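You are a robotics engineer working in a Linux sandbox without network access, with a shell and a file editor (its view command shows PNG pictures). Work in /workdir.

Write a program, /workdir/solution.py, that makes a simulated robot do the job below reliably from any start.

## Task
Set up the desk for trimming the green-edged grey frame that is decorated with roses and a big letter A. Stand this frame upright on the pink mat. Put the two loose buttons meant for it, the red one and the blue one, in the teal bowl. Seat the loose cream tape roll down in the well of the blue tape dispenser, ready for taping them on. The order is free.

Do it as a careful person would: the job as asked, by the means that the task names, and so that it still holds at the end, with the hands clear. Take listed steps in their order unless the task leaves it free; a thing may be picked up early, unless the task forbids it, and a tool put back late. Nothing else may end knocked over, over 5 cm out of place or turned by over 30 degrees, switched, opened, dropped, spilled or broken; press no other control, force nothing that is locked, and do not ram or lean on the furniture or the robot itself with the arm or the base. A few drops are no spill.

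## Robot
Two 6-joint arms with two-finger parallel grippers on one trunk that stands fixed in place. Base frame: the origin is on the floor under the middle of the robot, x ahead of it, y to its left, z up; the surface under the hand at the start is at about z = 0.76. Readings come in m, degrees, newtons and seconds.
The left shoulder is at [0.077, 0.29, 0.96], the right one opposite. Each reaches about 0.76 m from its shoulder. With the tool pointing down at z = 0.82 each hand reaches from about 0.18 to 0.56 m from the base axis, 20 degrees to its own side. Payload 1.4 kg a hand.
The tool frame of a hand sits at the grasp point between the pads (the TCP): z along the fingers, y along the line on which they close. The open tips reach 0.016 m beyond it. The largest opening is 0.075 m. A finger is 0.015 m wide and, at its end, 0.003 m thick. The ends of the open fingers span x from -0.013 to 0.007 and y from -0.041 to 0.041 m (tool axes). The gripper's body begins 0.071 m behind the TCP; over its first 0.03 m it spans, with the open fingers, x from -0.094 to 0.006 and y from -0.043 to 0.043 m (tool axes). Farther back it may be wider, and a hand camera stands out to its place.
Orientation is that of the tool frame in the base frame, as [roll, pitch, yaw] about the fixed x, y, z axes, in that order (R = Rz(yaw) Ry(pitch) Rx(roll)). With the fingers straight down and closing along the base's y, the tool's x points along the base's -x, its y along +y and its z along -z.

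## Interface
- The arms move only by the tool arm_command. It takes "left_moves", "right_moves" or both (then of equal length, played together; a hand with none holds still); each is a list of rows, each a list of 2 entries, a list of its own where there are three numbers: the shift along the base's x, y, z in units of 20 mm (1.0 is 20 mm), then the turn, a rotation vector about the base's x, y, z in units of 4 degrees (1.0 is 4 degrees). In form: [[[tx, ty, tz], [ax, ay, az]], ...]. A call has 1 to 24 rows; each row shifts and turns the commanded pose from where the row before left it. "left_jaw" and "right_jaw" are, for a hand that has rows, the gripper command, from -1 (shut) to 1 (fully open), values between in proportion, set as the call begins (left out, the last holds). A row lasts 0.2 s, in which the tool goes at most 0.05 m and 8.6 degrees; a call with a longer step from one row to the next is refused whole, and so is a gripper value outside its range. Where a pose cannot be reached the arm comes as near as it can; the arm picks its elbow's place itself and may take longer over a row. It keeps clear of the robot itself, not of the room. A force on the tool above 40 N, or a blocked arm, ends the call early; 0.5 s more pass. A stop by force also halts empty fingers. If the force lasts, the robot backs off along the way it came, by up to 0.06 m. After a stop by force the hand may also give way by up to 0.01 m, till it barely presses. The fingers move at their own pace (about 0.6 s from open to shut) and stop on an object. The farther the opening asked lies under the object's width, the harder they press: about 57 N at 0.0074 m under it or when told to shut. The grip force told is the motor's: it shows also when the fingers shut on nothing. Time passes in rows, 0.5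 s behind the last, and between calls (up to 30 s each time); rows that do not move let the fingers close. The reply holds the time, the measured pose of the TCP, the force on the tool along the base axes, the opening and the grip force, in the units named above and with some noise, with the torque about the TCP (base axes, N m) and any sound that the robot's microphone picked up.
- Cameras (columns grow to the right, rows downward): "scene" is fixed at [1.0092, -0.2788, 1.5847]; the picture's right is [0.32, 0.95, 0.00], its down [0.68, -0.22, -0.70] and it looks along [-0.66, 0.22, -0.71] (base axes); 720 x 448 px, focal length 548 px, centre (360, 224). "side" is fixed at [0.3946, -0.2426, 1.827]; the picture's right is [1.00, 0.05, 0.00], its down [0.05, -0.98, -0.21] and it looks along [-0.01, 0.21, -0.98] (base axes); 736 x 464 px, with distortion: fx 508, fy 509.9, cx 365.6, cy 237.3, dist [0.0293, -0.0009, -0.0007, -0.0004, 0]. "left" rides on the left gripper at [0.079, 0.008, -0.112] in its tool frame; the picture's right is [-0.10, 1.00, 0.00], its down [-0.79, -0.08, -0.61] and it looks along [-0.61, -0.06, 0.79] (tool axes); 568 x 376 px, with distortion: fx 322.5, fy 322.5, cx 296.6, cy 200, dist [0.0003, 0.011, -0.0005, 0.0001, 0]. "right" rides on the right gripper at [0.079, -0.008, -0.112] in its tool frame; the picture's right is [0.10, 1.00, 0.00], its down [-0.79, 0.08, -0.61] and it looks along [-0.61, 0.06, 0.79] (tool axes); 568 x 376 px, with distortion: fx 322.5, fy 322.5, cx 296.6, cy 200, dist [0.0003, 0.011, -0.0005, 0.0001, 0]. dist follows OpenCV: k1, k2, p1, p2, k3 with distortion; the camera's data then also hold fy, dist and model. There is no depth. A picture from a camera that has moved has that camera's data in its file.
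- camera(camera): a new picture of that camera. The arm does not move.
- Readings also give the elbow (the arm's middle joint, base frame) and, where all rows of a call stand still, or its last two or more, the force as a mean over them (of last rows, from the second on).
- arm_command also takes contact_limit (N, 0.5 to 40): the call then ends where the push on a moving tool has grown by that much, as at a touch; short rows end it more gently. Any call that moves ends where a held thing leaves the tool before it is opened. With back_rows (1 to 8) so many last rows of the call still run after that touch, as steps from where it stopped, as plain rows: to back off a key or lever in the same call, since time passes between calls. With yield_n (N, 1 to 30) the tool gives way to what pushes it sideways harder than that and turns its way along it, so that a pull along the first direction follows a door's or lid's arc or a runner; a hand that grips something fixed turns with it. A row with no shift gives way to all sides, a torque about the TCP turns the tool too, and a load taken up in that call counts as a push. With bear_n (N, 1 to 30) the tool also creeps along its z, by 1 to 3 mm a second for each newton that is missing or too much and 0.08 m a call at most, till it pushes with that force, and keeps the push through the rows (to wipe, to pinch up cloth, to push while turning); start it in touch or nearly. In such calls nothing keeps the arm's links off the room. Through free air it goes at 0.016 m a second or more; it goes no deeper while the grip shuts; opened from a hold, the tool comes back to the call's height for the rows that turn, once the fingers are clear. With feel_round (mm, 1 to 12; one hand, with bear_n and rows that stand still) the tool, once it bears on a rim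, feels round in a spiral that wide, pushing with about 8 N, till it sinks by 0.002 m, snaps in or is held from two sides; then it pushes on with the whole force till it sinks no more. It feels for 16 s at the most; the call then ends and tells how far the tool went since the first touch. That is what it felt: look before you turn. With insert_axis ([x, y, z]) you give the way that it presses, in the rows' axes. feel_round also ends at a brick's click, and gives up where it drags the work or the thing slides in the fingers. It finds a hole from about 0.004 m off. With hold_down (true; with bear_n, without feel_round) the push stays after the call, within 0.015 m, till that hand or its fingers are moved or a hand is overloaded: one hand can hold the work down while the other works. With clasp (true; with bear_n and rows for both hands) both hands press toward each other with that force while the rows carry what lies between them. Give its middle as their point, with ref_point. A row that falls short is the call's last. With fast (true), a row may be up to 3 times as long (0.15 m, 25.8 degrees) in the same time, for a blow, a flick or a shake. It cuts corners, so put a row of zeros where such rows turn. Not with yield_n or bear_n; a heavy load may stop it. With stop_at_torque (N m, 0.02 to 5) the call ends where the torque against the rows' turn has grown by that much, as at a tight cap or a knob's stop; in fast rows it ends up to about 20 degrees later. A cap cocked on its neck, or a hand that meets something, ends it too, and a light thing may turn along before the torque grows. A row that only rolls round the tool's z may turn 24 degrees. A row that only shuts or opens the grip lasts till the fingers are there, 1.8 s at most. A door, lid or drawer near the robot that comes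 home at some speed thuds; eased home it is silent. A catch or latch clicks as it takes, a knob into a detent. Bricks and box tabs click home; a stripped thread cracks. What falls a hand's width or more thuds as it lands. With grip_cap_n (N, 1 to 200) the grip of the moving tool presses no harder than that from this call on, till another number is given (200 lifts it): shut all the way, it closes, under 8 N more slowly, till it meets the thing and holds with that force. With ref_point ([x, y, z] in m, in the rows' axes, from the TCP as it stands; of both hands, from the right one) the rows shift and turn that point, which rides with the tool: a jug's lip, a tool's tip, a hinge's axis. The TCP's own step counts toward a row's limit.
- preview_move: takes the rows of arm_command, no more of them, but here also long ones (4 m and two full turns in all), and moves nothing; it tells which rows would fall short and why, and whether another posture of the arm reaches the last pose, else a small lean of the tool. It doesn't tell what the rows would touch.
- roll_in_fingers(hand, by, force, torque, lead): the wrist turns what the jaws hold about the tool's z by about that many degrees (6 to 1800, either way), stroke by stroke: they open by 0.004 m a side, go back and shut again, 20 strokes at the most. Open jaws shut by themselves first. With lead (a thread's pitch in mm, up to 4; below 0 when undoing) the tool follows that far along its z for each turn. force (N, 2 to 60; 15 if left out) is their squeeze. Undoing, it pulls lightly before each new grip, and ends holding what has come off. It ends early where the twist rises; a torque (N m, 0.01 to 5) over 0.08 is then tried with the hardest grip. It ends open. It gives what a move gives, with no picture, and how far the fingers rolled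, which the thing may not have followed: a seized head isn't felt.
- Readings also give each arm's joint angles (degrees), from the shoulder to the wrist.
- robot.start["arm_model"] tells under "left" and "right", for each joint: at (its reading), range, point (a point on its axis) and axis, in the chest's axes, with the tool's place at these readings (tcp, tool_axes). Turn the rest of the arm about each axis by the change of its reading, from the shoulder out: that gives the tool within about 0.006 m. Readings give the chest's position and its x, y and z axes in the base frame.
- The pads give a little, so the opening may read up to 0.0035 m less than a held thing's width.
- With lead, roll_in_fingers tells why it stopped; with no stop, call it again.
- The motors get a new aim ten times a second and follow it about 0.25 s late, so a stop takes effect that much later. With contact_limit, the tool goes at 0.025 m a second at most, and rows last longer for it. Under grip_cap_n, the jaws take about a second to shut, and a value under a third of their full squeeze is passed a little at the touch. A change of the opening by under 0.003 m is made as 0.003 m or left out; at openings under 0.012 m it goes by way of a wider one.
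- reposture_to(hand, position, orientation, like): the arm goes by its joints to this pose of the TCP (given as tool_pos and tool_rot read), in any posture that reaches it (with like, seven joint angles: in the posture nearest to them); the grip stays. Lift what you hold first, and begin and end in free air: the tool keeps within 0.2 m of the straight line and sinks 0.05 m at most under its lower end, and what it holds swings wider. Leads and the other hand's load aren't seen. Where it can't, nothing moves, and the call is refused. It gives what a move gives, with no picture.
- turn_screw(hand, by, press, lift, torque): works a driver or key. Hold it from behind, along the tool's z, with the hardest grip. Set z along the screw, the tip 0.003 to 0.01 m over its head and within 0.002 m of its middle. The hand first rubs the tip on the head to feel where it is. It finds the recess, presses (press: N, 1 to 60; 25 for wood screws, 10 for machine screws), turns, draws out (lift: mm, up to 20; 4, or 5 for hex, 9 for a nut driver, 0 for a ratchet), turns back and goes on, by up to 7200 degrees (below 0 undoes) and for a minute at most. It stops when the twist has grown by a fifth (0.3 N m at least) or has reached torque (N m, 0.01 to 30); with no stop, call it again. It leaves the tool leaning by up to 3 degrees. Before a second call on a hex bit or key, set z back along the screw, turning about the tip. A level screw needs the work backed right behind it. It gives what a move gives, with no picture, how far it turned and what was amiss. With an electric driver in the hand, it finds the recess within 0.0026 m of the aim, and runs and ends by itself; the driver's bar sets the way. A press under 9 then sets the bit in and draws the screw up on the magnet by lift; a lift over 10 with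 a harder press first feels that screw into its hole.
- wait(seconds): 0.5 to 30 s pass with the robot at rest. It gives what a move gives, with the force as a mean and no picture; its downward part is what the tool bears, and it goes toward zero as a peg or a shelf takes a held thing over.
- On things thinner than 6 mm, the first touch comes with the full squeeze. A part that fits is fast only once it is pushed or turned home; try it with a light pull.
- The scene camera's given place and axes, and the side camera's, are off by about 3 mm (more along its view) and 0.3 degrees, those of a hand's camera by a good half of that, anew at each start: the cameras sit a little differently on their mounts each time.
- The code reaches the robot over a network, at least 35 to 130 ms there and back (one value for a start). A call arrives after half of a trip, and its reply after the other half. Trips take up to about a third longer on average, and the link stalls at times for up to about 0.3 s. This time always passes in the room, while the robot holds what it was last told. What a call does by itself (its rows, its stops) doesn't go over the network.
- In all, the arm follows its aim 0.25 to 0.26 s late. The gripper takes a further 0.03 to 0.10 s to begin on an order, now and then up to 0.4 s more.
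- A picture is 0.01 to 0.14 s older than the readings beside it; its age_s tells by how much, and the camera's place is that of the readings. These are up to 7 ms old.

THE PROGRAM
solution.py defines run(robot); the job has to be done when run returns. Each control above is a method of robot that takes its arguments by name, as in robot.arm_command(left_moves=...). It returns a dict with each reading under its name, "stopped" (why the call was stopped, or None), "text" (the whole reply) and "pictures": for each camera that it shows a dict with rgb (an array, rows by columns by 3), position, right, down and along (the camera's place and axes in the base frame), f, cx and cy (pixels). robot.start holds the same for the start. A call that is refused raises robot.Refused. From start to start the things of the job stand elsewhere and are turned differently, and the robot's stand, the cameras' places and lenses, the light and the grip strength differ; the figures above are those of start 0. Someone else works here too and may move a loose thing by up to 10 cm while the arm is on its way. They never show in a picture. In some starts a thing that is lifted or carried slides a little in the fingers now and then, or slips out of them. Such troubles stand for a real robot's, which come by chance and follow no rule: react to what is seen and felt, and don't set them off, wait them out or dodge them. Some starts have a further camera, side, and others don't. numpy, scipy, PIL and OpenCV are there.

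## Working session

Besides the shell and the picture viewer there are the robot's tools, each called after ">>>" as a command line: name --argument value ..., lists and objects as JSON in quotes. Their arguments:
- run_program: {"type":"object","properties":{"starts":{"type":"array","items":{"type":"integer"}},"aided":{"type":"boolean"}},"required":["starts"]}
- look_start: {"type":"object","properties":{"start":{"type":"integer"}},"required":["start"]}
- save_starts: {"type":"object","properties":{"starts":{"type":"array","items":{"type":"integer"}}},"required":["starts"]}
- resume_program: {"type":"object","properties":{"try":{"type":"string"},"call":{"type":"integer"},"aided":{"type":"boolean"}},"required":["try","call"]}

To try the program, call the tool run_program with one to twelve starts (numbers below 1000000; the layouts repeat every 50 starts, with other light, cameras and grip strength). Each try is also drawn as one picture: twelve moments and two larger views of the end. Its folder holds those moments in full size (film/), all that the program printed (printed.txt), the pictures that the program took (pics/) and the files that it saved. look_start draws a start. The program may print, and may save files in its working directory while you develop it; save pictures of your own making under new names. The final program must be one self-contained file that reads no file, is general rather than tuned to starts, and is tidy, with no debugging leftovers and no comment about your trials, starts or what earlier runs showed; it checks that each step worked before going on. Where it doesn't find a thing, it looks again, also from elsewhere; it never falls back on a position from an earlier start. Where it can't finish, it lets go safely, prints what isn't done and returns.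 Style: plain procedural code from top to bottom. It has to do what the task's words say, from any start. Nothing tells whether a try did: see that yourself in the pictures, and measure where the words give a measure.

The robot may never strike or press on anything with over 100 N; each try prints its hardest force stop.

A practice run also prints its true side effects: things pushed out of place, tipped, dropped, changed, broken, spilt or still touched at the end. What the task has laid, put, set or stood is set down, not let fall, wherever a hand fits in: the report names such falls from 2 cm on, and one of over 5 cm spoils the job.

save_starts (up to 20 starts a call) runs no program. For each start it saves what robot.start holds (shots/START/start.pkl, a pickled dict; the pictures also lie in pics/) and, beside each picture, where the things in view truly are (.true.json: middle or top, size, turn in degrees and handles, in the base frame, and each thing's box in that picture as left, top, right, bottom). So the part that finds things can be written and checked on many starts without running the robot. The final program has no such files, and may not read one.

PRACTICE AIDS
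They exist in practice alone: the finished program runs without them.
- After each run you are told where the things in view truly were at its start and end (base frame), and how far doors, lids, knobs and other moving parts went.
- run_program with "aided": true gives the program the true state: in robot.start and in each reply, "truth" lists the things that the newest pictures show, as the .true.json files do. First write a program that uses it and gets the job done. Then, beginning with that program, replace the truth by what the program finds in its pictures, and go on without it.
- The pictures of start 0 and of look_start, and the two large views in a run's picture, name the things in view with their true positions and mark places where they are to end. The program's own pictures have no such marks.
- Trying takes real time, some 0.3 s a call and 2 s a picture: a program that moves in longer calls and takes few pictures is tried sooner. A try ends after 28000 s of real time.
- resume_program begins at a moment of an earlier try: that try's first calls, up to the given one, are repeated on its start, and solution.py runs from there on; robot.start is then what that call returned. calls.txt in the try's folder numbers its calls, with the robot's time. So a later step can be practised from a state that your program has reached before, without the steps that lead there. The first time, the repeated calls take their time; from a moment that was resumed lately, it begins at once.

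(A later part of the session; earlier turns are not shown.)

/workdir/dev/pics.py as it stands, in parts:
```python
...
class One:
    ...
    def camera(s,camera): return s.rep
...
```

>>> run_program --starts '[40,41,42,43,44,45,46,47,48,49]'

```text
start 40: the program ran to its end; ended at 356 s after 268 calls; force stops 0; side effects: none; picture: runs/033_start40/film.png
truly, at the start (base frame, m): decorated letter frame middle [0.429, 0.188, 0.829], turned -10.0 degrees; pink craft mat middle [0.608, 0.0, 0.761], turned -103.0 degrees; button middle [0.386, -0.006, 0.762], turned -91.0 degrees; bead bowl middle [0.393, -0.18, 0.783], turned 109.0 degrees; button middle [0.303, -0.216, 0.762], turned -56.0 degrees; tape roll middle [0.376, 0.058, 0.785], turned 105.0 degrees; tape dispenser well top [0.407, -0.06, 0.77], turned -90.0 degrees; tape strip middle [0.365, -0.06, 0.816], turned -90.0 degrees; tape dispenser middle [0.4, -0.06, 0.788], turned -90.0 degrees; chipboard scrap middle [0.49, -0.201, 0.761], turned -65.0 degrees; rubber stamp middle [0.5, 0.44, 0.774], turned -90.0 degrees; frame strut middle [0.433, 0.235, 0.8], turned to 59.5 degrees (shut 0.0, open 60.0); wooden plaque middle [0.515, 0.56, 0.766], turned -87.0 degrees; rubber stamp middle [0.555, 0.44, 0.774], turned -85.0 degrees; ink pad middle [0.54, 0.33, 0.768], turned -90.0 degrees; chipboard scrap middle [0.482, -0.33, 0.761], turned -20.0 degrees
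truly, at the end (base frame, m): decorated letter frame middle [0.586, 0.024, 0.83], turned 9.0 degrees; pink craft mat middle [0.608, 0.0, 0.761], turned -103.0 degrees; button middle [0.393, -0.182, 0.769], turned -119.0 degrees; bead bowl middle [0.393, -0.18, 0.783], turned 109.0 degrees; button middle [0.397, -0.185, 0.772], turned 170.0 degrees; tape roll middle [0.407, -0.059, 0.795], turned 90.0 degrees; tape dispenser well top [0.407, -0.06, 0.77], turned -90.0 degrees; hole press lever middle [0.516, -0.41, 0.895], turned to -0.0 degrees (shut 0.0, open 30.0); embosser crank middle [0.493, -0.69, 0.872], turned to 0.0 degrees (shut 0.0, open 720.0)
truly, parts that move: frame strut turns from 0 (shut) to 60 (open) degrees: 59.5 at the start, 59.5 to 59.9 on the way, 59.8 at the end; hole press lever turns from 0 (shut) to 30 (open) degrees: -0 at the start, -0 to -0 on the way, -0 at the end; embosser crank turns from 0 (shut) to 720 (open) degrees: 0 at the start, 0 to 0 on the way, 0 at the end; hole press pin slides from 0 (shut) to 22 (open) mm: -0 at the start, -0 to -0 on the way, -0 at the end; middle desk drawer slides from 0 (shut) to 320 (open) mm: 0 at the start, 0 to 0 on the way, 0 at the end; trinket box lid turns from 0 (shut) to 105 (open) degrees: -0 at the start, -0 to -0 on the way, -0 at the end
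Done.

start 41: the program ran to its end; ended at 358 s after 257 calls; force stops 0; side effects: none; picture: runs/033_start41/film.png
truly, at the start (base frame, m): decorated letter frame middle [0.411, 0.164, 0.829], turned 75.0 degrees; pink craft mat middle [0.658, 0.0, 0.761], turned -103.0 degrees; button middle [0.367, 0.062, 0.762], turned 135.0 degrees; bead bowl middle [0.418, -0.32, 0.783], turned 158.0 degrees; button middle [0.273, -0.086, 0.762], turned 126.0 degrees; tape roll middle [0.428, 0.037, 0.785], turned 33.0 degrees; tape dispenser well top [0.457, -0.06, 0.77], turned -90.0 degrees; tape strip middle [0.415, -0.06, 0.816], turned -90.0 degrees; tape dispenser middle [0.45, -0.06, 0.788], turned -90.0 degrees; chipboard scrap middle [0.54, -0.201, 0.761], turned -65.0 degrees; frame strut middle [0.364, 0.173, 0.8], turned to 59.5 degrees (shut 0.0, open 60.0); rubber stamp middle [0.55, 0.44, 0.774], turned -90.0 degrees; chipboard scrap middle [0.532, -0.33, 0.761], turned -20.0 degrees; hole press lever middle [0.566, -0.41, 0.895], turned to -0.0 degrees (shut 0.0, open 30.0); wooden plaque middle [0.565, 0.56, 0.766], turned -87.0 degrees; ink pad middle [0.59, 0.33, 0.768], turned -90.0 degrees
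truly, at the end (base frame, m): decorated letter frame middle [0.654, 0.049, 0.83], turned 80.0 degrees; pink craft mat middle [0.658, 0.0, 0.761], turned -103.0 degrees; button middle [0.418, -0.323, 0.769], turned 75.0 degrees; bead bowl middle [0.418, -0.32, 0.783], turned 158.0 degrees; button middle [0.417, -0.322, 0.772], turned -146.0 degrees; tape roll middle [0.457, -0.059, 0.795], turned 90.0 degrees; tape dispenser well top [0.457, -0.06, 0.77], turned -90.0 degrees; hole press lever middle [0.566, -0.41, 0.895], turned to -0.0 degrees (shut 0.0, open 30.0)
truly, parts that move: frame strut turns from 0 (shut) to 60 (open) degrees: 59.5 at the start, 59.5 to 59.9 on the way, 59.9 at the end; hole press lever turns from 0 (shut) to 30 (open) degrees: -0 at the start, -0 to -0 on the way, -0 at the end; hole press pin slides from 0 (shut) to 22 (open) mm: -0 at the start, -0 to -0 on the way, -0 at the end; middle desk drawer slides from 0 (shut) to 320 (open) mm: 0 at the start, 0 to 0 on the way, 0 at the end; embosser crank turns from 0 (shut) to 720 (open) degrees: 0 at the start, 0 to 0 on the way, 0 at the end; pencil box lid turns from 0 (shut) to 100 (open) degrees: -0 at the start, -0 to -0 on the way, -0 at the end
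Done.

start 42: the program ran to its end; ended at 380 s after 268 calls; force stops 0; side effects: none; picture: runs/033_start42/film.png
truly, at the start (base frame, m): decorated letter frame middle [0.334, 0.059, 0.829], turned 142.0 degrees; pink craft mat middle [0.748, 0.112, 0.761], turned -58.0 degrees; button middle [0.531, -0.103, 0.762], turned -105.0 degrees; bead bowl middle [0.715, -0.299, 0.783], turned -4.0 degrees; button middle [0.545, -0.074, 0.762], turned 110.0 degrees; tape roll middle [0.549, 0.011, 0.785], turned -112.0 degrees; tape dispenser well top [0.649, -0.072, 0.77], turned -45.0 degrees; frame strut middle [0.308, 0.019, 0.8], turned to 59.5 degrees (shut 0.0, open 60.0); rubber stamp middle [0.361, 0.346, 0.774], turned -45.0 degrees; tape strip middle [0.619, -0.102, 0.816], turned -45.0 degrees; ink pad middle [0.467, 0.297, 0.768], turned -45.0 degrees; rubber stamp middle [0.4, 0.385, 0.774], turned -40.0 degrees; tape dispenser middle [0.643, -0.078, 0.788], turned -45.0 degrees; wooden plaque middle [0.286, 0.442, 0.766], turned -42.0 degrees; left desk drawer middle [0.199, 0.34, 0.653], slid to 0.0 (shut 0.0, open 0.32)
truly, at the end (base frame, m): decorated letter frame middle [0.707, 0.145, 0.831], turned 122.0 degrees; pink craft mat middle [0.748, 0.112, 0.761], turned -58.0 degrees; bead bowl middle [0.715, -0.299, 0.783], turned -4.0 degrees; button middle [0.717, -0.301, 0.772], turned 153.0 degrees; tape roll middle [0.649, -0.071, 0.795], turned -45.0 degrees; tape dispenser well top [0.649, -0.072, 0.77], turned -45.0 degrees; sanding block middle [0.184, 0.537, 0.775], turned 45.0 degrees; paint dauber middle [0.371, 0.527, 0.801], turned -45.0 degrees; wooden plaque middle [0.286, 0.442, 0.766], turned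 -42.0 degrees; sponge middle [0.113, 0.622, 0.776]; bead jar lid middle [0.481, 0.636, 0.849], turned -45.0 degrees; mixing cup middle [0.24, 0.735, 0.798], turned -45.0 degrees; rubber stamp middle [0.361, 0.346, 0.774], turned -45.0 degrees; rubber stamp middle [0.4, 0.385, 0.774], turned -40.0 degrees; brush water glass middle [0.396, 0.721, 0.81], turned -45.0 degrees; paint palette middle [0.453, 0.481, 0.765], turned -45.0 degrees
truly, parts that move: frame strut turns from 0 (shut) to 60 (open) degrees: 59.5 at the start, 58.3 to 59.9 on the way, 58.3 at the end; left desk drawer slides from 0 (shut) to 320 (open) mm: 0 at the start, 0 to 0 on the way, 0 at the end; middle desk drawer slides from 0 (shut) to 320 (open) mm: 0 at the start, 0 to 0 on the way, 0 at the end; trinket box lid turns from 0 (shut) to 105 (open) degrees: -0 at the start, -0 to -0 on the way, -0 at the end; hole press lever turns from 0 (shut) to 30 (open) degrees: -0 at the start, -0 to -0 on the way, -0 at the end; hole press pin slides from 0 (shut) to 22 (open) mm: -0 at the start, -0 to -0 on the way, -0 at the end
Done.

start 43: the program ran to its end; ended at 359 s after 277 calls; force stops 0; side effects: none; picture: runs/033_start43/film.png
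truly, at the start (base frame, m): decorated letter frame middle [0.44, 0.237, 0.829], turned 109.0 degrees; pink craft mat middle [0.708, 0.0, 0.761], turned -103.0 degrees; button middle [0.414, 0.011, 0.762], turned 122.0 degrees; bead bowl middle [0.413, -0.226, 0.783], turned 114.0 degrees; button middle [0.32, -0.005, 0.762], turned 115.0 degrees; tape roll middle [0.502, 0.098, 0.785], turned 64.0 degrees; tape dispenser well top [0.507, -0.06, 0.77], turned -90.0 degrees; tape strip middle [0.465, -0.06, 0.816], turned -90.0 degrees; tape dispenser middle [0.5, -0.06, 0.788], turned -90.0 degrees; frame strut middle [0.397, 0.218, 0.8], turned to 59.5 degrees (shut 0.0, open 60.0); middle desk drawer middle [0.481, 0.0, 0.653], slid to 0.0 (shut 0.0, open 0.32); rubber stamp middle [0.6, 0.44, 0.774], turned -90.0 degrees; chipboard scrap middle [0.59, -0.201, 0.761], turned -65.0 degrees; left desk drawer middle [0.481, 0.55, 0.653], slid to 0.0 (shut 0.0, open 0.32)
truly, at the end (base frame, m): decorated letter frame middle [0.707, 0.053, 0.831], turned 78.0 degrees; pink craft mat middle [0.708, 0.0, 0.761], turned -103.0 degrees; button middle [0.413, -0.225, 0.769], turned -74.0 degrees; bead bowl middle [0.413, -0.226, 0.783], turned 114.0 degrees; button middle [0.413, -0.229, 0.772], turned -154.0 degrees; tape roll middle [0.508, -0.06, 0.795], turned 90.0 degrees; tape dispenser well top [0.507, -0.06, 0.77], turned -90.0 degrees
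truly, parts that move: frame strut turns from 0 (shut) to 60 (open) degrees: 59.5 at the start, 59.5 to 59.9 on the way, 59.7 at the end; middle desk drawer slides from 0 (shut) to 320 (open) mm: 0 at the start, 0 to 0 on the way, 0 at the end; left desk drawer slides from 0 (shut) to 320 (open) mm: 0 at the start, 0 to 0 on the way, 0 at the end; hole press lever turns from 0 (shut) to 30 (open) degrees: -0 at the start, -0 to -0 on the way, -0 at the end; hole press pin slides from 0 (shut) to 22 (open) mm: -0 at the start, -0 to -0 on the way, -0 at the end
Done.

start 44: the program ran to its end; ended at 811 s after 413 calls; force stops 0; side effects: tape roll on the floor; picture: runs/033_start44/film.png
truly, at the start (base frame, m): decorated letter frame middle [0.356, 0.289, 0.829], turned -52.0 degrees; pink craft mat middle [0.658, 0.05, 0.761], turned -103.0 degrees; button middle [0.351, 0.008, 0.762], turned -171.0 degrees; bead bowl middle [0.434, -0.217, 0.783], turned -113.0 degrees; button middle [0.267, -0.096, 0.762], turned 46.0 degrees; tape roll middle [0.342, 0.133, 0.785], turned 161.0 degrees; tape dispenser well top [0.457, -0.01, 0.77], turned -90.0 degrees; tape strip middle [0.415, -0.01, 0.816], turned -90.0 degrees; frame strut middle [0.391, 0.321, 0.8], turned to 59.5 degrees (shut 0.0, open 60.0); tape dispenser middle [0.45, -0.01, 0.788], turned -90.0 degrees; rubber stamp middle [0.55, 0.49, 0.774], turned -90.0 degrees; chipboard scrap middle [0.54, -0.151, 0.761], turned -65.0 degrees; ink pad middle [0.59, 0.38, 0.768], turned -90.0 degrees; left desk drawer middle [0.432, 0.6, 0.653], slid to 0.0 (shut 0.0, open 0.32); wooden plaque middle [0.565, 0.61, 0.766], turned -87.0 degrees; rubber stamp middle [0.605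, 0.49, 0.774], turned -85.0 degrees
truly, at the end (base frame, m): decorated letter frame middle [0.653, 0.109, 0.831], turned 70.0 degrees; pink craft mat middle [0.659, 0.049, 0.761], turned -103.0 degrees; button middle [0.432, -0.217, 0.769], turned 68.0 degrees; bead bowl middle [0.434, -0.217, 0.783], turned -113.0 degrees; button middle [0.433, -0.219, 0.772], turned 123.0 degrees; tape roll middle [-1.317, 0.666, 0.026], turned 79.0 degrees; tape dispenser well top [0.457, -0.01, 0.77], turned -90.0 degrees; embosser crank middle [0.543, -0.64, 0.872], turned to 0.0 degrees (shut 0.0, open 720.0); hole press lever middle [0.566, -0.36, 0.895], turned to -0.0 degrees (shut 0.0, open 30.0)
truly, parts that move: frame strut turns from 0 (shut) to 60 (open) degrees: 59.5 at the start, 57.7 to 59.9 on the way, 59.7 at the end; left desk drawer slides from 0 (shut) to 320 (open) mm: 0 at the start, 0 to 0 on the way, 0 at the end; hole press lever turns from 0 (shut) to 30 (open) degrees: -0 at the start, -0 to -0 on the way, -0 at the end; middle desk drawer slides from 0 (shut) to 320 (open) mm: 0 at the start, 0 to 0 on the way, 0 at the end; embosser crank turns from 0 (shut) to 720 (open) degrees: 0 at the start, 0 to 0 on the way, 0 at the end; hole press pin slides from 0 (shut) to 22 (open) mm: -0 at the start, -0 to -0 on the way, -0 at the end; trinket box lid turns from 0 (shut) to 105 (open) degrees: -0 at the start, -0 to -0 on the way, -0 at the end; embosser bed slides from 0 (shut) to 120 (open) mm: 0 at the start, 0 to 0 on the way, 0 at the end
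Not done: the tape roll is not seated in the dispenser.

start 45: the program ran to its end; ended at 478 s after 403 calls; force stops 0; side effects: none; picture: runs/033_start45/film.png
truly, at the start (base frame, m): decorated letter frame middle [0.388, 0.241, 0.829], turned -63.0 degrees; pink craft mat middle [0.658, 0.0, 0.761], turned -103.0 degrees; button middle [0.262, 0.066, 0.762], turned 137.0 degrees; bead bowl middle [0.427, -0.208, 0.783], turned 173.0 degrees; button middle [0.346, 0.003, 0.762], turned 28.0 degrees; tape roll middle [0.48, 0.042, 0.785], turned -165.0 degrees; tape dispenser well top [0.457, -0.06, 0.77], turned -90.0 degrees; tape strip middle [0.415, -0.06, 0.816], turned -90.0 degrees; tape dispenser middle [0.45, -0.06, 0.788], turned -90.0 degrees; frame strut middle [0.429, 0.265, 0.8], turned to 59.5 degrees (shut 0.0, open 60.0); chipboard scrap middle [0.54, -0.201, 0.761], turned -65.0 degrees; rubber stamp middle [0.55, 0.44, 0.774], turned -90.0 degrees; chipboard scrap middle [0.532, -0.33, 0.761], turned -20.0 degrees; hole press lever middle [0.566, -0.41, 0.895], turned to -0.0 degrees (shut 0.0, open 30.0); left desk drawer middle [0.432, 0.55, 0.653], slid to 0.0 (shut 0.0, open 0.32); wooden plaque middle [0.565, 0.56, 0.766], turned -87.0 degrees
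truly, at the end (base frame, m): decorated letter frame middle [0.658, 0.053, 0.83], turned 71.0 degrees; pink craft mat middle [0.658, 0.0, 0.761], turned -103.0 degrees; button middle [0.424, -0.211, 0.769], turned 136.0 degrees; bead bowl middle [0.427, -0.208, 0.783], turned 173.0 degrees; button middle [0.431, -0.212, 0.772], turned 15.0 degrees; tape roll middle [0.458, -0.06, 0.795], turned -90.0 degrees; tape dispenser well top [0.457, -0.06, 0.77], turned -90.0 degrees; hole press lever middle [0.566, -0.41, 0.895], turned to -0.0 degrees (shut 0.0, open 30.0); embosser crank middle [0.543, -0.69, 0.872], turned to 0.0 degrees (shut 0.0, open 720.0)
truly, parts that move: frame strut turns from 0 (shut) to 60 (open) degrees: 59.5 at the start, 59.5 to 59.9 on the way, 59.9 at the end; hole press lever turns from 0 (shut) to 30 (open) degrees: -0 at the start, -0 to -0 on the way, -0 at the end; left desk drawer slides from 0 (shut) to 320 (open) mm: 0 at the start, 0 to 0 on the way, 0 at the end; middle desk drawer slides from 0 (shut) to 320 (open) mm: 0 at the start, 0 to 0 on the way, 0 at the end; hole press pin slides from 0 (shut) to 22 (open) mm: -0 at the start, -0 to -0 on the way, -0 at the end; embosser crank turns from 0 (shut) to 720 (open) degrees: 0 at the start, 0 to 0 on the way, 0 at the end; pencil box lid turns from 0 (shut) to 100 (open) degrees: -0 at the start, -0 to -0 on the way, -0 at the end
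Done.

start 46: the program ran to its end; ended at 472 s after 362 calls; force stops 0; side effects: none; picture: runs/033_start46/film.png
truly, at the start (base frame, m): decorated letter frame middle [0.399, 0.342, 0.829], turned 2.0 degrees; pink craft mat middle [0.708, 0.0, 0.761], turned -103.0 degrees; button middle [0.467, 0.141, 0.762], turned 97.0 degrees; bead bowl middle [0.469, -0.222, 0.783], turned 118.0 degrees; button middle [0.366, -0.148, 0.762], turned -89.0 degrees; tape roll middle [0.411, 0.148, 0.785], turned 126.0 degrees; tape dispenser well top [0.507, -0.06, 0.77], turned -90.0 degrees; tape strip middle [0.465, -0.06, 0.816], turned -90.0 degrees; tape dispenser middle [0.5, -0.06, 0.788], turned -90.0 degrees; middle desk drawer middle [0.481, 0.0, 0.653], slid to 0.0 (shut 0.0, open 0.32); chipboard scrap middle [0.59, -0.201, 0.761], turned -65.0 degrees
truly, at the end (base frame, m): decorated letter frame middle [0.688, 0.052, 0.831], turned 10.0 degrees; pink craft mat middle [0.708, 0.0, 0.761], turned -103.0 degrees; bead bowl middle [0.469, -0.222, 0.783], turned 118.0 degrees; button middle [0.467, -0.225, 0.772], turned -164.0 degrees; tape roll middle [0.507, -0.059, 0.795], turned -92.0 degrees; tape dispenser well top [0.507, -0.06, 0.77], turned -90.0 degrees
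truly, parts that move: middle desk drawer slides from 0 (shut) to 320 (open) mm: 0 at the start, 0 to 0 on the way, 0 at the end; hole press lever turns from 0 (shut) to 30 (open) degrees: -0 at the start, -0 to -0 on the way, -0 at the end; hole press pin slides from 0 (shut) to 22 (open) mm: -0 at the start, -0 to -0 on the way, -0 at the end; left desk drawer slides from 0 (shut) to 320 (open) mm: 0 at the start, 0 to 0 on the way, 0 at the end; frame strut turns from 0 (shut) to 60 (open) degrees: 59.5 at the start, 59.5 to 59.9 on the way, 59.5 at the end; trinket box lid turns from 0 (shut) to 105 (open) degrees: -0 at the start, -0 to -0 on the way, -0 at the end
Done.

start 47: the program ran to its end; ended at 361 s after 276 calls; force stops 0; side effects: none; picture: runs/033_start47/film.png
truly, at the start (base frame, m): decorated letter frame middle [0.282, 0.143, 0.829], turned 156.0 degrees; pink craft mat middle [0.678, 0.112, 0.761], turned -58.0 degrees; button middle [0.477, 0.021, 0.762], turned -144.0 degrees; bead bowl middle [0.676, -0.318, 0.783], turned 171.0 degrees; button middle [0.484, -0.237, 0.762], turned -107.0 degrees; tape roll middle [0.37, -0.035, 0.785], turned 36.0 degrees; tape dispenser well top [0.578, -0.072, 0.77], turned -45.0 degrees; frame strut middle [0.267, 0.098, 0.8], turned to 59.5 degrees (shut 0.0, open 60.0); tape strip middle [0.548, -0.102, 0.816], turned -45.0 degrees; ink pad middle [0.396, 0.297, 0.768], turned -45.0 degrees; rubber stamp middle [0.29, 0.347, 0.774], turned -45.0 degrees; tape dispenser middle [0.573, -0.078, 0.788], turned -45.0 degrees; rubber stamp middle [0.329, 0.386, 0.774], turned -40.0 degrees; wooden plaque middle [0.215, 0.442, 0.766], turned -42.0 degrees; middle desk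 drawer middle [0.517, -0.048, 0.653], slid to 0.0 (shut 0.0, open 0.32)
truly, at the end (base frame, m): decorated letter frame middle [0.637, 0.151, 0.831], turned 120.0 degrees; pink craft mat middle [0.678, 0.112, 0.761], turned -58.0 degrees; bead bowl middle [0.676, -0.318, 0.783], turned 171.0 degrees; button middle [0.678, -0.319, 0.772], turned -89.0 degrees; tape roll middle [0.578, -0.072, 0.795], turned -46.0 degrees; tape dispenser well top [0.578, -0.072, 0.77], turned -45.0 degrees; paint dauber middle [0.3, 0.527, 0.801], turned -45.0 degrees; wooden plaque middle [0.215, 0.442, 0.766], turned -42.0 degrees; sanding block middle [0.113, 0.537, 0.775], turned 45.0 degrees; rubber stamp middle [0.329, 0.386, 0.774], turned -40.0 degrees; rubber stamp middle [0.29, 0.347, 0.774], turned -45.0 degrees; paint palette middle [0.382, 0.481, 0.765], turned -45.0 degrees; ink pad middle [0.396, 0.297, 0.768], turned -45.0 degrees
truly, parts that move: frame strut turns from 0 (shut) to 60 (open) degrees: 59.5 at the start, 59.5 to 59.9 on the way, 59.6 at the end; middle desk drawer slides from 0 (shut) to 320 (open) mm: 0 at the start, 0 to 0 on the way, 0 at the end; trinket box lid turns from 0 (shut) to 105 (open) degrees: -0 at the start, -0 to -0 on the way, -0 at the end; hole press lever turns from 0 (shut) to 30 (open) degrees: -0 at the start, -0 to -0 on the way, -0 at the end; hole press pin slides from 0 (shut) to 22 (open) mm: -0 at the start, -0 to -0 on the way, -0 at the end
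Done.

start 48: the program ran to its end; ended at 378 s after 274 calls; force stops 0; side effects: none; picture: runs/033_start48/film.png
truly, at the start (base frame, m): decorated letter frame middle [0.358, 0.388, 0.829], turned -23.0 degrees; pink craft mat middle [0.658, 0.05, 0.761], turned -103.0 degrees; button middle [0.254, 0.163, 0.762], turned 91.0 degrees; bead bowl middle [0.402, -0.162, 0.783], turned 15.0 degrees; button middle [0.288, -0.139, 0.762], turned -135.0 degrees; tape roll middle [0.306, 0.132, 0.785], turned 154.0 degrees; tape dispenser well top [0.457, -0.01, 0.77], turned -90.0 degrees; tape strip middle [0.415, -0.01, 0.816], turned -90.0 degrees; frame strut middle [0.372, 0.433, 0.8], turned to 59.5 degrees (shut 0.0, open 60.0); tape dispenser middle [0.45, -0.01, 0.788], turned -90.0 degrees; chipboard scrap middle [0.54, -0.151, 0.761], turned -65.0 degrees; ink pad middle [0.59, 0.38, 0.768], turned -90.0 degrees; middle desk drawer middle [0.431, 0.05, 0.653], slid to 0.0 (shut 0.0, open 0.32); rubber stamp middle [0.55, 0.49, 0.774], turned -90.0 degrees; chipboard scrap middle [0.532, -0.279, 0.761], turned -20.0 degrees; hole press lever middle [0.566, -0.36, 0.895], turned to -0.0 degrees (shut 0.0, open 30.0)
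truly, at the end (base frame, m): decorated letter frame middle [0.633, 0.074, 0.831], turned 9.0 degrees; pink craft mat middle [0.658, 0.05, 0.761], turned -103.0 degrees; bead bowl middle [0.402, -0.162, 0.783], turned 15.0 degrees; button middle [0.401, -0.162, 0.772], turned 74.0 degrees; tape roll middle [0.458, -0.011, 0.795], turned -90.0 degrees; tape dispenser well top [0.457, -0.01, 0.77], turned -90.0 degrees; embosser crank middle [0.543, -0.64, 0.872], turned to 0.0 degrees (shut 0.0, open 720.0); hole press lever middle [0.566, -0.36, 0.895], turned to -0.0 degrees (shut 0.0, open 30.0)
truly, parts that move: frame strut turns from 0 (shut) to 60 (open) degrees: 59.5 at the start, 59 to 59.6 on the way, 59 at the end; middle desk drawer slides from 0 (shut) to 320 (open) mm: 0 at the start, 0 to 0 on the way, 0 at the end; hole press lever turns from 0 (shut) to 30 (open) degrees: -0 at the start, -0 to -0 on the way, -0 at the end; embosser crank turns from 0 (shut) to 720 (open) degrees: 0 at the start, 0 to 0 on the way, 0 at the end; hole press pin slides from 0 (shut) to 22 (open) mm: -0 at the start, -0 to -0 on the way, -0 at the end
Done.

start 49: the program ran to its end; ended at 376 s after 275 calls; force stops 0; side effects: none; picture: runs/033_start49/film.png
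truly, at the start (base frame, m): decorated letter frame middle [0.318, 0.206, 0.829], turned 126.0 degrees; pink craft mat middle [0.658, -0.05, 0.761], turned -103.0 degrees; button middle [0.341, -0.083, 0.762], turned -27.0 degrees; bead bowl middle [0.399, -0.368, 0.783], turned 144.0 degrees; button middle [0.313, -0.223, 0.762], turned -88.0 degrees; tape roll middle [0.371, -0.02, 0.785], turned 121.0 degrees; tape dispenser well top [0.457, -0.11, 0.77], turned -90.0 degrees; frame strut middle [0.282, 0.175, 0.8], turned to 59.5 degrees (shut 0.0, open 60.0); tape strip middle [0.415, -0.11, 0.816], turned -90.0 degrees; tape dispenser middle [0.45, -0.11, 0.788], turned -90.0 degrees; chipboard scrap middle [0.54, -0.251, 0.761], turned -65.0 degrees; middle desk drawer middle [0.431, -0.05, 0.653], slid to 0.0 (shut 0.0, open 0.32); chipboard scrap middle [0.532, -0.38, 0.761], turned -20.0 degrees; hole press lever middle [0.566, -0.46, 0.895], turned to -0.0 degrees (shut 0.0, open 30.0); self-adhesive rose middle [0.62, -0.33, 0.766], turned -16.0 degrees; ink pad middle [0.59, 0.28, 0.768], turned -90.0 degrees
truly, at the end (base frame, m): decorated letter frame middle [0.659, 0.0, 0.831], turned 81.0 degrees; pink craft mat middle [0.658, -0.05, 0.761], turned -103.0 degrees; button middle [0.397, -0.37, 0.769], turned 78.0 degrees; bead bowl middle [0.399, -0.368, 0.783], turned 144.0 degrees; button middle [0.396, -0.365, 0.772], turned 150.0 degrees; tape roll middle [0.458, -0.111, 0.795], turned 91.0 degrees; tape dispenser well top [0.457, -0.11, 0.77], turned -90.0 degrees; hole press lever middle [0.566, -0.46, 0.895], turned to -0.0 degrees (shut 0.0, open 30.0)
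truly, parts that move: frame strut turns from 0 (shut) to 60 (open) degrees: 59.5 at the start, 59.5 to 59.9 on the way, 59.6 at the end; middle desk drawer slides from 0 (shut) to 320 (open) mm: 0 at the start, 0 to 0 on the way, 0 at the end; hole press lever turns from 0 (shut) to 30 (open) degrees: -0 at the start, -0 to -0 on the way, -0 at the end; hole press pin slides from 0 (shut) to 22 (open) mm: -0 at the start, -0 to -0 on the way, -0 at the end
Done.
```

View /workdir/runs/033_start44/film.png

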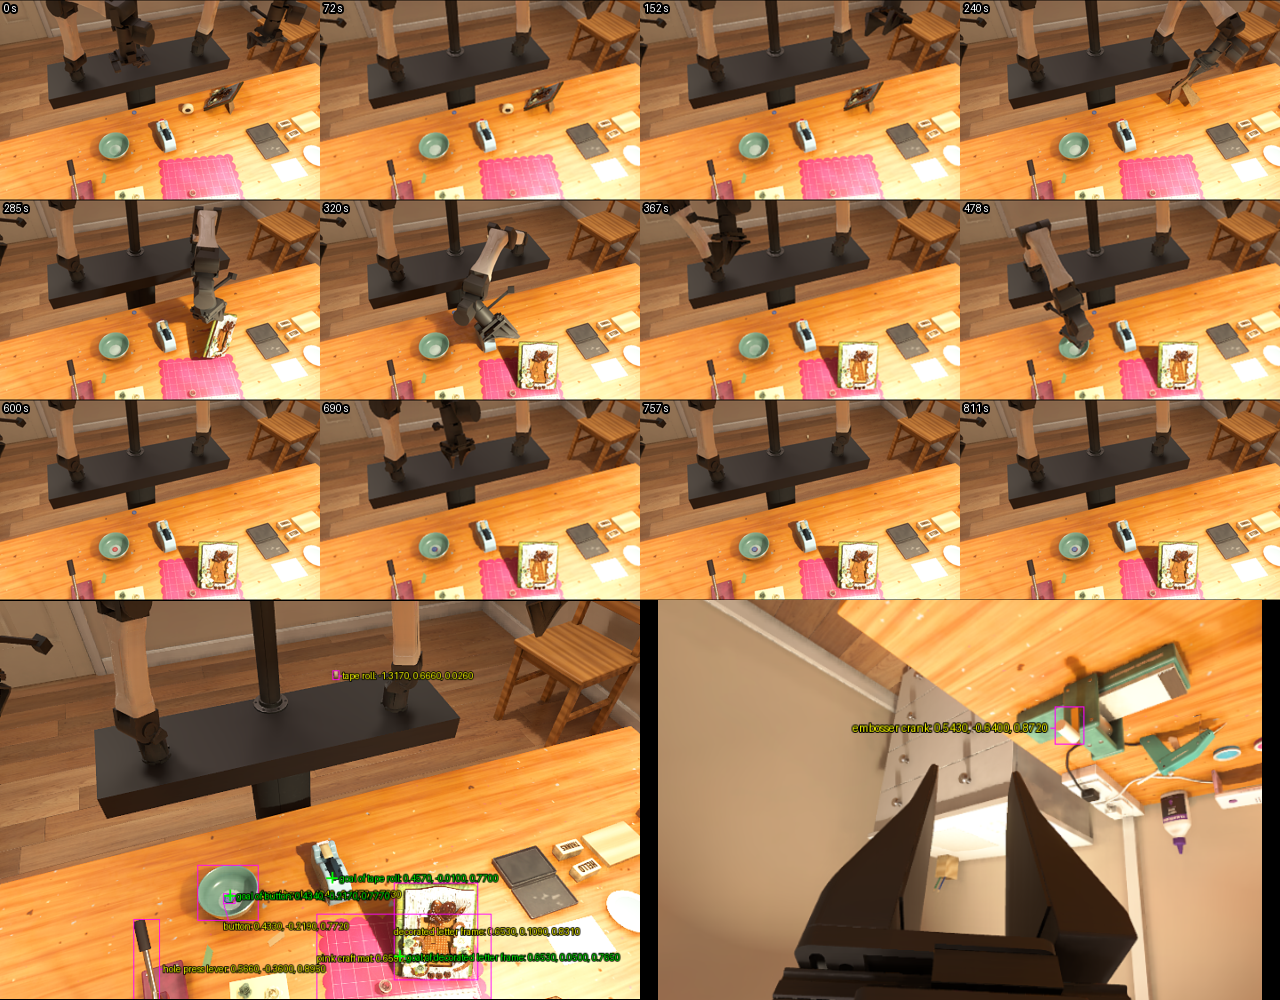

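```bash
cd /workdir/runs/033_start44; ls; ls pics | head -60 | tr '\n' ' '; head -110 calls.txt | cut -c1-200
```

```text
calls.txt
film
film.png
pics
printed.txt
solution.py
000_left.json 000_left.png 000_right.json 000_right.png 000_scene.json 000_scene.png 000_side.json 000_side.png 004_scene.json 004_scene.png 005_side.json 005_side.png 008_left.json 008_left.png 011_left.json 011_left.png 014_left.json 014_left.png 020_right.json 020_right.png 023_right.json 023_right.png 026_right.json 026_right.png 030_scene.json 030_scene.png 031_side.json 031_side.png 037_scene.json 037_scene.png 038_side.json 038_side.png 040_scene.json 040_scene.png 041_side.json 041_side.png 043_scene.json 043_scene.png 044_side.json 044_side.png 046_right.json 046_right.png 048_scene.json 048_scene.png 049_side.json 049_side.png 053_left.json 053_left.png 056_left.json 056_left.png 058_left.json 058_left.png 063_right.json 063_right.png 066_right.json 066_right.png 068_right.json 068_right.png 072_scene.json 072_scene.png 1 3.0 s arm_command
2 6.6 s arm_command
3 6.7 s camera
4 6.8 s camera
5 12.7 s arm_command
6 12.8 s camera
7 18.7 s arm_command
8 18.8 s camera
9 24.2 s arm_command
10 24.3 s camera
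11 30.3 s arm_command
12 31.7 s arm_command
13 35.9 s arm_command
14 36.0 s camera
15 42.0 s arm_command
16 42.0 s camera
17 47.2 s arm_command
18 47.3 s camera
19 53.2 s arm_command
20 54.6 s arm_command
21 55.0 s camera
22 55.1 s camera
23 71.9 s arm_command
24 77.8 s arm_command
25 79.0 s arm_command
26 79.0 s camera
27 79.1 s camera
28 80.9 s arm_command
29 81.0 s camera
30 81.1 s camera
31 82.9 s arm_command
32 83.0 s camera
33 83.1 s camera
34 84.1 s arm_command
35 84.2 s camera
36 87.2 s arm_command
37 87.8 s camera
38 87.9 s camera
39 93.3 s arm_command
40 97.5 s arm_command
41 97.6 s camera
42 103.4 s arm_command
43 103.5 s camera
44 108.7 s arm_command
45 108.8 s camera
46 114.6 s arm_command
47 116.0 s arm_command
48 120.2 s arm_command
49 120.3 s camera
50 126.1 s arm_command
51 126.2 s camera
52 131.3 s arm_command
53 131.4 s camera
54 137.3 s arm_command
55 138.7 s arm_command
56 138.8 s camera
57 138.9 s camera
58 152.1 s arm_command
59 152.2 s camera
60 157.0 s arm_command
61 157.2 s camera
62 162.4 s arm_command
63 162.5 s camera
64 168.3 s arm_command
65 169.7 s arm_command
66 174.2 s arm_command
67 174.3 s camera
68 179.7 s arm_command
69 179.8 s camera
70 185.5 s arm_command
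71 186.3 s arm_command
72 186.4 s camera
73 192.3 s arm_command
74 193.9 s arm_command
75 194.0 s camera
76 194.1 s camera
77 205.1 s arm_command
78 210.7 s arm_command
79 211.4 s arm_command
80 211.5 s camera
81 211.6 s camera
82 213.6 s arm_command
83 213.7 s camera
84 213.8 s camera
85 214.8 s arm_command
86 214.9 s camera
87 217.4 s arm_command
88 219.4 s arm_command
89 219.5 s camera
90 219.6 s camera
91 220.4 s arm_command
92 220.5 s camera
93 222.3 s arm_command
94 224.2 s arm_command
95 227.2 s arm_command
96 227.3 s camera
97 227.6 s camera
98 227.6 s camera
99 232.3 s arm_command
100 232.4 s camera
101 232.7 s camera
102 232.8 s camera
103 235.3 s arm_command
104 236.1 s arm_command
105 236.2 s camera
106 236.5 s camera
107 236.6 s camera
108 239.1 s arm_command
109 239.9 s arm_command
110 239.9 s camera
```

```bash
cd /workdir/runs/033_start44/pics; python3 - <<'E'
from PIL import Image, ImageDraw
names=['037_scene','040_scene','043_scene','037_side'.replace('037','038'),'041_side','044_side','046_right','048_scene','049_side']
M=Image.new('RGB',(3*600,3*380))
for k,n in enumerate(names):
    im=Image.open(n+'.png').convert('RGB').resize((600,380)); ImageDraw.Draw(im).text((5,5),n,fill='white'); M.paste(im,(600*(k%3),380*(k//3)))
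M.save('/workdir/tmp/s44.png')
E
cat 046_right.json | head -40 | tr -d '\n '
```

```text
{"position":[0.3116,-0.007,0.949],"right":[-0.9661,0.2553,0.0368],"down":[0.1728,0.5347,0.8272],"along":[0.1916,0.8055,-0.5607],"f":322.5,"cx":296.6,"cy":200.0,"fy":322.5,"dist":[0.0003,0.011,-0.0005,0.0001,0],"model":"radial","age_s":0.094}
```

View /workdir/tmp/s44.png

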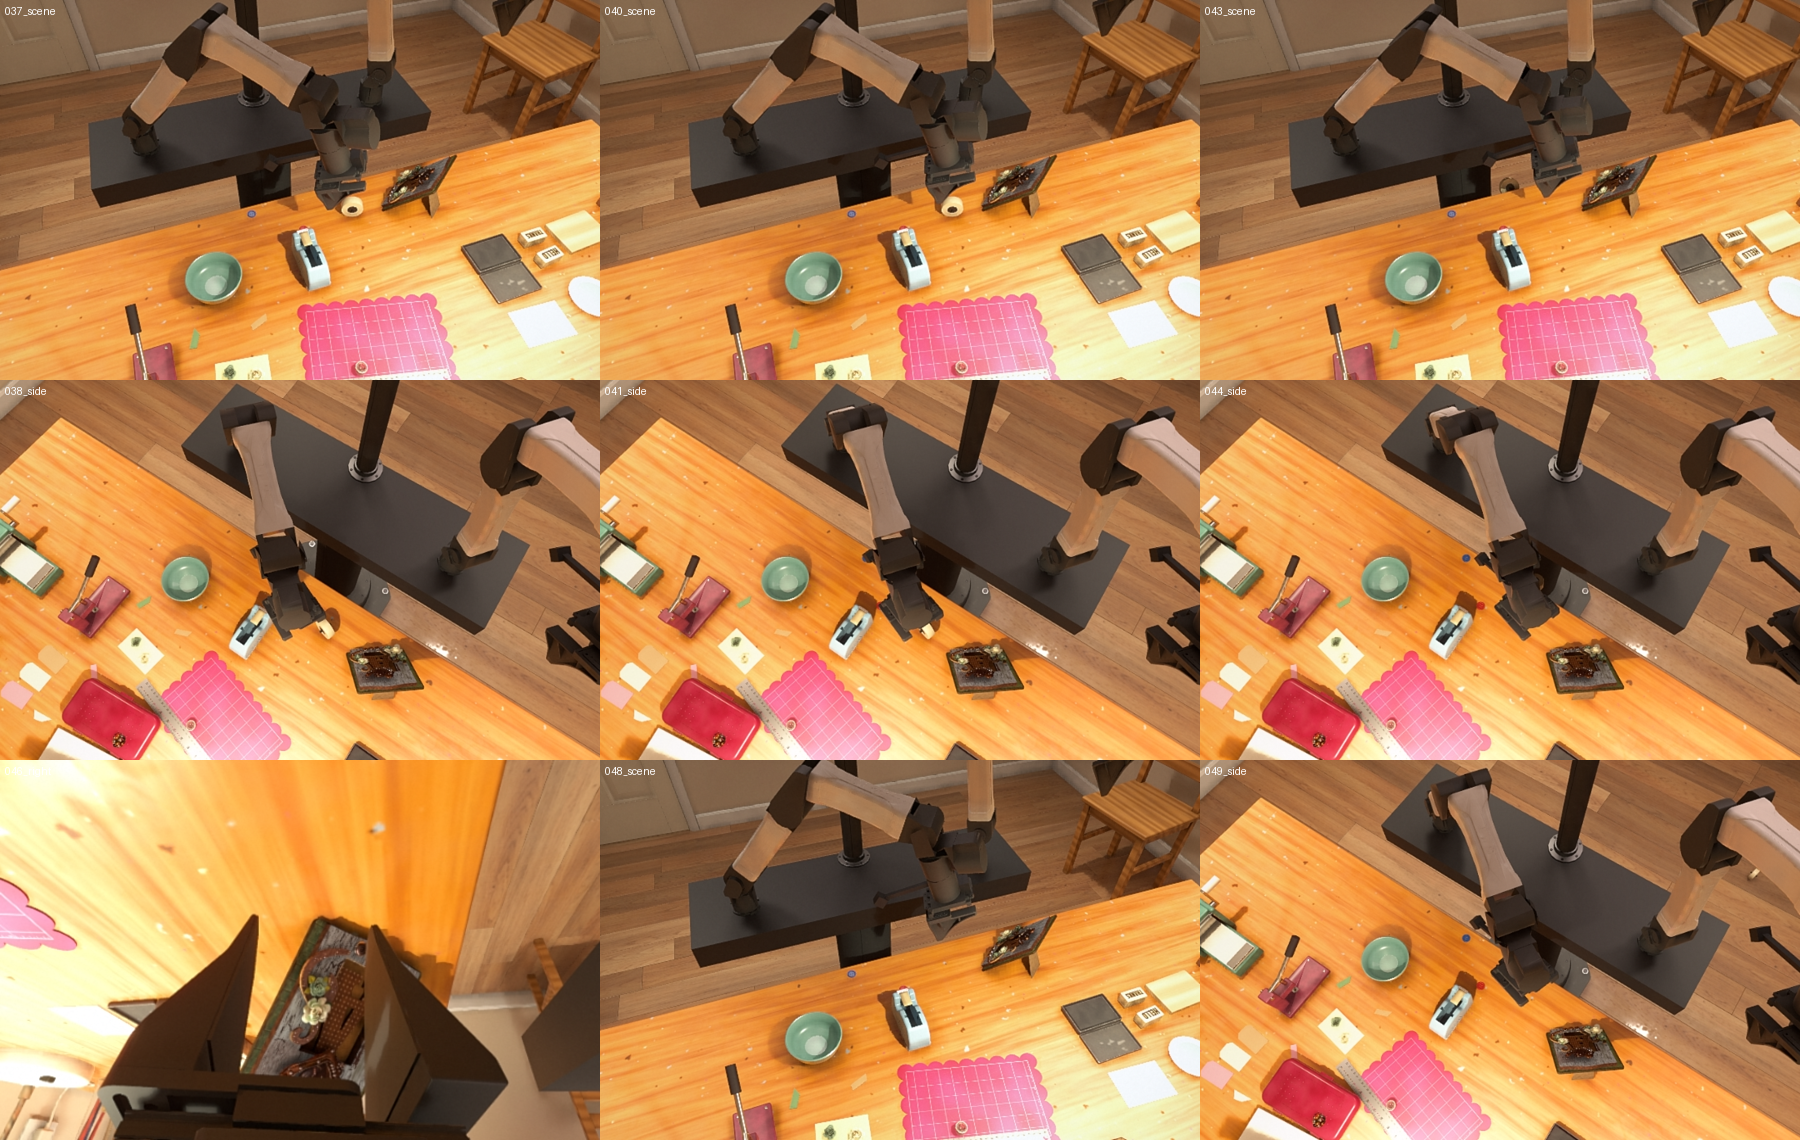

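```bash
cd /workdir; cp solution.py dev/final_033.py; cat > solution.py <<'E'
def run(robot):
    r = robot.start
    for k in ("time", "right_tool_pos", "right_tool_rot", "right_contact_force", "right_finger_gap", "right_joint angles", "text"):
        print(k, r.get(k) if k != "text" else r.get(k)[:200])
    for i in range(4):
        for cam in ("scene", "side"):
            r = robot.camera(camera=cam)
            print(i, cam, [t for t in r.get("truth", []) if t["name"] == "tape roll"])
        robot.wait(seconds=0.5)
E
```

```text
(no output)
```

>>> resume_program --try "033_start44" --call 28 --aided true

```text
start 44: the program ran to its end; ended at 86 s after 12 calls; force stops 0; side effects: none; picture: runs/034_start44/film.png
truly, at the start (base frame, m): decorated letter frame middle [0.356, 0.289, 0.829], turned -52.0 degrees; pink craft mat middle [0.658, 0.05, 0.761], turned -103.0 degrees; button middle [0.351, 0.008, 0.762], turned -171.0 degrees; bead bowl middle [0.434, -0.217, 0.783], turned -113.0 degrees; button middle [0.267, -0.096, 0.762], turned 46.0 degrees; tape roll middle [0.342, 0.133, 0.785], turned 161.0 degrees; tape dispenser well top [0.457, -0.01, 0.77], turned -90.0 degrees; tape strip middle [0.415, -0.01, 0.816], turned -90.0 degrees; frame strut middle [0.391, 0.321, 0.8], turned to 59.5 degrees (shut 0.0, open 60.0); tape dispenser middle [0.45, -0.01, 0.788], turned -90.0 degrees; rubber stamp middle [0.55, 0.49, 0.774], turned -90.0 degrees; chipboard scrap middle [0.54, -0.151, 0.761], turned -65.0 degrees; ink pad middle [0.59, 0.38, 0.768], turned -90.0 degrees; left desk drawer middle [0.432, 0.6, 0.653], slid to 0.0 (shut 0.0, open 0.32); wooden plaque middle [0.565, 0.61, 0.766], turned -87.0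 degrees; rubber stamp middle [0.605, 0.49, 0.774], turned -85.0 degrees
truly, at the end (base frame, m): decorated letter frame middle [0.356, 0.289, 0.829], turned -52.0 degrees; pink craft mat middle [0.658, 0.05, 0.761], turned -103.0 degrees; button middle [0.351, 0.008, 0.762], turned -171.0 degrees; bead bowl middle [0.434, -0.217, 0.783], turned -113.0 degrees; button middle [0.267, -0.096, 0.762], turned 46.0 degrees; tape roll middle [0.342, 0.133, 0.785], turned 161.0 degrees; tape dispenser well top [0.457, -0.01, 0.77], turned -90.0 degrees; tape strip middle [0.415, -0.01, 0.816], turned -90.0 degrees; tape dispenser middle [0.45, -0.01, 0.788], turned -90.0 degrees; middle desk drawer middle [0.431, 0.05, 0.653], slid to 0.0 (shut 0.0, open 0.32); frame strut middle [0.391, 0.321, 0.8], turned to 59.5 degrees (shut 0.0, open 60.0); chipboard scrap middle [0.54, -0.151, 0.761], turned -65.0 degrees; sequin pot lid middle [0.693, 0.002, 0.778], turned -90.0 degrees; ink pad middle [0.59, 0.38, 0.768], turned -90.0 degrees; steel ruler middle [0.722, -0.003, 0.763], turned -103.0 degrees; self-adhesive rose middle [0.64, -0.185, 0.766], turned -53.0 degrees
truly, parts that move: frame strut turns from 0 (shut) to 60 (open) degrees: 59.5 at the start, 59.5 to 59.5 on the way, 59.5 at the end; left desk drawer slides from 0 (shut) to 320 (open) mm: 0 at the start, 0 to 0 on the way, 0 at the end; hole press lever turns from 0 (shut) to 30 (open) degrees: -0 at the start, -0 to -0 on the way, -0 at the end; middle desk drawer slides from 0 (shut) to 320 (open) mm: 0 at the start, 0 to 0 on the way, 0 at the end; embosser crank turns from 0 (shut) to 720 (open) degrees: 0 at the start, 0 to 0 on the way, 0 at the end; hole press pin slides from 0 (shut) to 22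 (open) mm: -0 at the start, -0 to -0 on the way, -0 at the end
time 80.9
right_tool_pos [0.359, 0.0762, 0.8783]
right_tool_rot [176.3, 17.7, -115.7]
right_contact_force [-2.1, -2.3, 0.3]
right_finger_gap 0.0481
right_joint angles [50.0, 44.1, 0.0, 66.3, 53.4, 82.1, -13.7]
text time: 80.9
left_tool_pos: [0.2301, 0.5039, 1.1282]
left_tool_rot: [-179.8, 29.5, -129.7]
left_contact_force: [0.0, -0.2, 0.4]
left_torque: [0.04, 0.01, -0.01]
left_finger_gap: 0.0751
left_grasp_force:
0 scene [{'name': 'tape roll', 'centre': [0.342, 0.133, 0.785], 'size': [0.033, 0.051, 0.051], 'yaw': 161.0, 'tilt': 0, 'foot_top_z': [0.76, 0.811]}]
0 side [{'name': 'tape roll', 'centre': [0.342, 0.133, 0.785], 'size': [0.033, 0.051, 0.051], 'yaw': 161.0, 'tilt': 0, 'foot_top_z': [0.76, 0.811]}]
1 scene [{'name': 'tape roll', 'centre': [0.342, 0.133, 0.785], 'size': [0.033, 0.051, 0.051], 'yaw': 161.0, 'tilt': 0, 'foot_top_z': [0.76, 0.811]}]
1 side [{'name': 'tape roll', 'centre': [0.342, 0.133, 0.785], 'size': [0.033, 0.051, 0.051], 'yaw': 161.0, 'tilt': 0, 'foot_top_z': [0.76, 0.811]}]
2 scene [{'name': 'tape roll', 'centre': [0.342, 0.133, 0.785], 'size': [0.033, 0.051, 0.051], 'yaw': 161.0, 'tilt': 0, 'foot_top_z': [0.76, 0.811]}]
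2 side [{'name': 'tape roll', 'centre': [0.342, 0.133, 0.785], 'size': [0.033, 0.051, 0.051], 'yaw': 161.0, 'tilt': 0, 'foot_top_z': [0.76, 0.811]}]
3 scene [{'name': 'tape roll', 'centre': [0.342, 0.133, 0.785], 'size': [0.033, 0.051, 0.051], 'yaw': 161.0, 'tilt': 0, 'foot_top_z': [0.76, 0.811]}]
3 side [{'name': 'tape roll', 'centre': [0.342, 0.133, 0.785], 'size': [0.033, 0.051, 0.051], 'yaw': 161.0, 'tilt': 0, 'foot_top_z': [0.76, 0.811]}]
```

>>> resume_program --try "033_start44" --call 31 --aided true

```text
start 44: the program ran to its end; ended at 88 s after 12 calls; force stops 0; side effects: tape roll on the floor; picture: runs/035_start44/film.png
truly, at the start (base frame, m): decorated letter frame middle [0.356, 0.289, 0.829], turned -52.0 degrees; pink craft mat middle [0.658, 0.05, 0.761], turned -103.0 degrees; button middle [0.351, 0.008, 0.762], turned -171.0 degrees; bead bowl middle [0.434, -0.217, 0.783], turned -113.0 degrees; button middle [0.267, -0.096, 0.762], turned 46.0 degrees; tape roll middle [0.342, 0.133, 0.785], turned 161.0 degrees; tape dispenser well top [0.457, -0.01, 0.77], turned -90.0 degrees; tape strip middle [0.415, -0.01, 0.816], turned -90.0 degrees; frame strut middle [0.391, 0.321, 0.8], turned to 59.5 degrees (shut 0.0, open 60.0); tape dispenser middle [0.45, -0.01, 0.788], turned -90.0 degrees; rubber stamp middle [0.55, 0.49, 0.774], turned -90.0 degrees; chipboard scrap middle [0.54, -0.151, 0.761], turned -65.0 degrees; ink pad middle [0.59, 0.38, 0.768], turned -90.0 degrees; left desk drawer middle [0.432, 0.6, 0.653], slid to 0.0 (shut 0.0, open 0.32); wooden plaque middle [0.565, 0.61, 0.766], turned -87.0 degrees; rubber stamp middle [0.605, 0.49, 0.774], turned -85.0 degrees
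truly, at the end (base frame, m): decorated letter frame middle [0.356, 0.289, 0.829], turned -52.0 degrees; pink craft mat middle [0.658, 0.05, 0.761], turned -103.0 degrees; button middle [0.351, 0.008, 0.762], turned -171.0 degrees; bead bowl middle [0.434, -0.217, 0.783], turned -113.0 degrees; button middle [0.267, -0.096, 0.762], turned 46.0 degrees; tape roll middle [-0.984, 0.599, 0.026], turned 79.0 degrees; tape dispenser well top [0.457, -0.01, 0.77], turned -90.0 degrees; tape strip middle [0.415, -0.01, 0.816], turned -90.0 degrees; tape dispenser middle [0.45, -0.01, 0.788], turned -90.0 degrees; frame strut middle [0.391, 0.321, 0.8], turned to 59.5 degrees (shut 0.0, open 60.0); chipboard scrap middle [0.54, -0.151, 0.761], turned -65.0 degrees; ink pad middle [0.59, 0.38, 0.768], turned -90.0 degrees; sequin pot lid middle [0.693, 0.002, 0.778], turned -90.0 degrees; steel ruler middle [0.722, -0.003, 0.763], turned -103.0 degrees; self-adhesive rose middle [0.64, -0.185, 0.766], turned -53.0 degrees; waxed backing card middle [0.63, -0.208, 0.76], turned -98.0 degrees
truly, parts that move: frame strut turns from 0 (shut) to 60 (open) degrees: 59.5 at the start, 59.5 to 59.5 on the way, 59.5 at the end; left desk drawer slides from 0 (shut) to 320 (open) mm: 0 at the start, 0 to 0 on the way, 0 at the end
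time 82.9
right_tool_pos [0.3374, 0.1003, 0.8665]
right_tool_rot [176.0, 17.9, -111.4]
right_contact_force [-2.1, -2.6, 0.3]
right_finger_gap 0.0481
right_joint angles [53.7, 46.1, 0.0, 65.4, 52.1, 81.6, -14.3]
text time: 82.9
left_tool_pos: [0.2301, 0.5039, 1.1281]
left_tool_rot: [-179.8, 29.5, -129.7]
left_contact_force: [0.0, -0.2, 0.4]
left_torque: [0.04, 0.01, -0.01]
left_finger_gap: 0.0751
left_grasp_force:
0 scene [{'name': 'tape roll', 'centre': [0.18, 0.069, 0.636], 'size': [0.033, 0.051, 0.051], 'yaw': 42.0, 'tilt': 76, 'foot_top_z': [0.613, 0.658]}]
0 side [{'name': 'tape roll', 'centre': [0.139, 0.067, 0.397], 'size': [0.033, 0.051, 0.051], 'yaw': 7.0, 'tilt': 35, 'foot_top_z': [0.361, 0.433]}]
1 scene [{'name': 'tape roll', 'centre': [-0.104, 0.42, 0.026], 'size': [0.033, 0.051, 0.051], 'yaw': 79.0, 'tilt': 175, 'foot_top_z': [-0.002, 0.054]}]
1 side [{'name': 'tape roll', 'centre': [-0.133, 0.427, 0.026], 'size': [0.033, 0.051, 0.051], 'yaw': 79.0, 'tilt': 115, 'foot_top_z': [-0.008, 0.059]}]
2 scene [{'name': 'tape roll', 'centre': [-0.456, 0.493, 0.026], 'size': [0.033, 0.051, 0.051], 'yaw': 79.0, 'tilt': 96, 'foot_top_z': [-0.003, 0.054]}]
2 side [{'name': 'tape roll', 'centre': [-0.501, 0.502, 0.026], 'size': [0.033, 0.051, 0.051], 'yaw': 79.0, 'tilt': 6, 'foot_top_z': [-0.003, 0.054]}]
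3 scene [{'name': 'tape roll', 'centre': [-0.765, 0.555, 0.026], 'size': [0.033, 0.051, 0.051], 'yaw': 79.0, 'tilt': 110, 'foot_top_z': [-0.007, 0.058]}]
3 side [{'name': 'tape roll', 'centre': [-0.781, 0.558, 0.026], 'size': [0.033, 0.051, 0.051], 'yaw': 79.0, 'tilt': 74, 'foot_top_z': [-0.006, 0.057]}]
```

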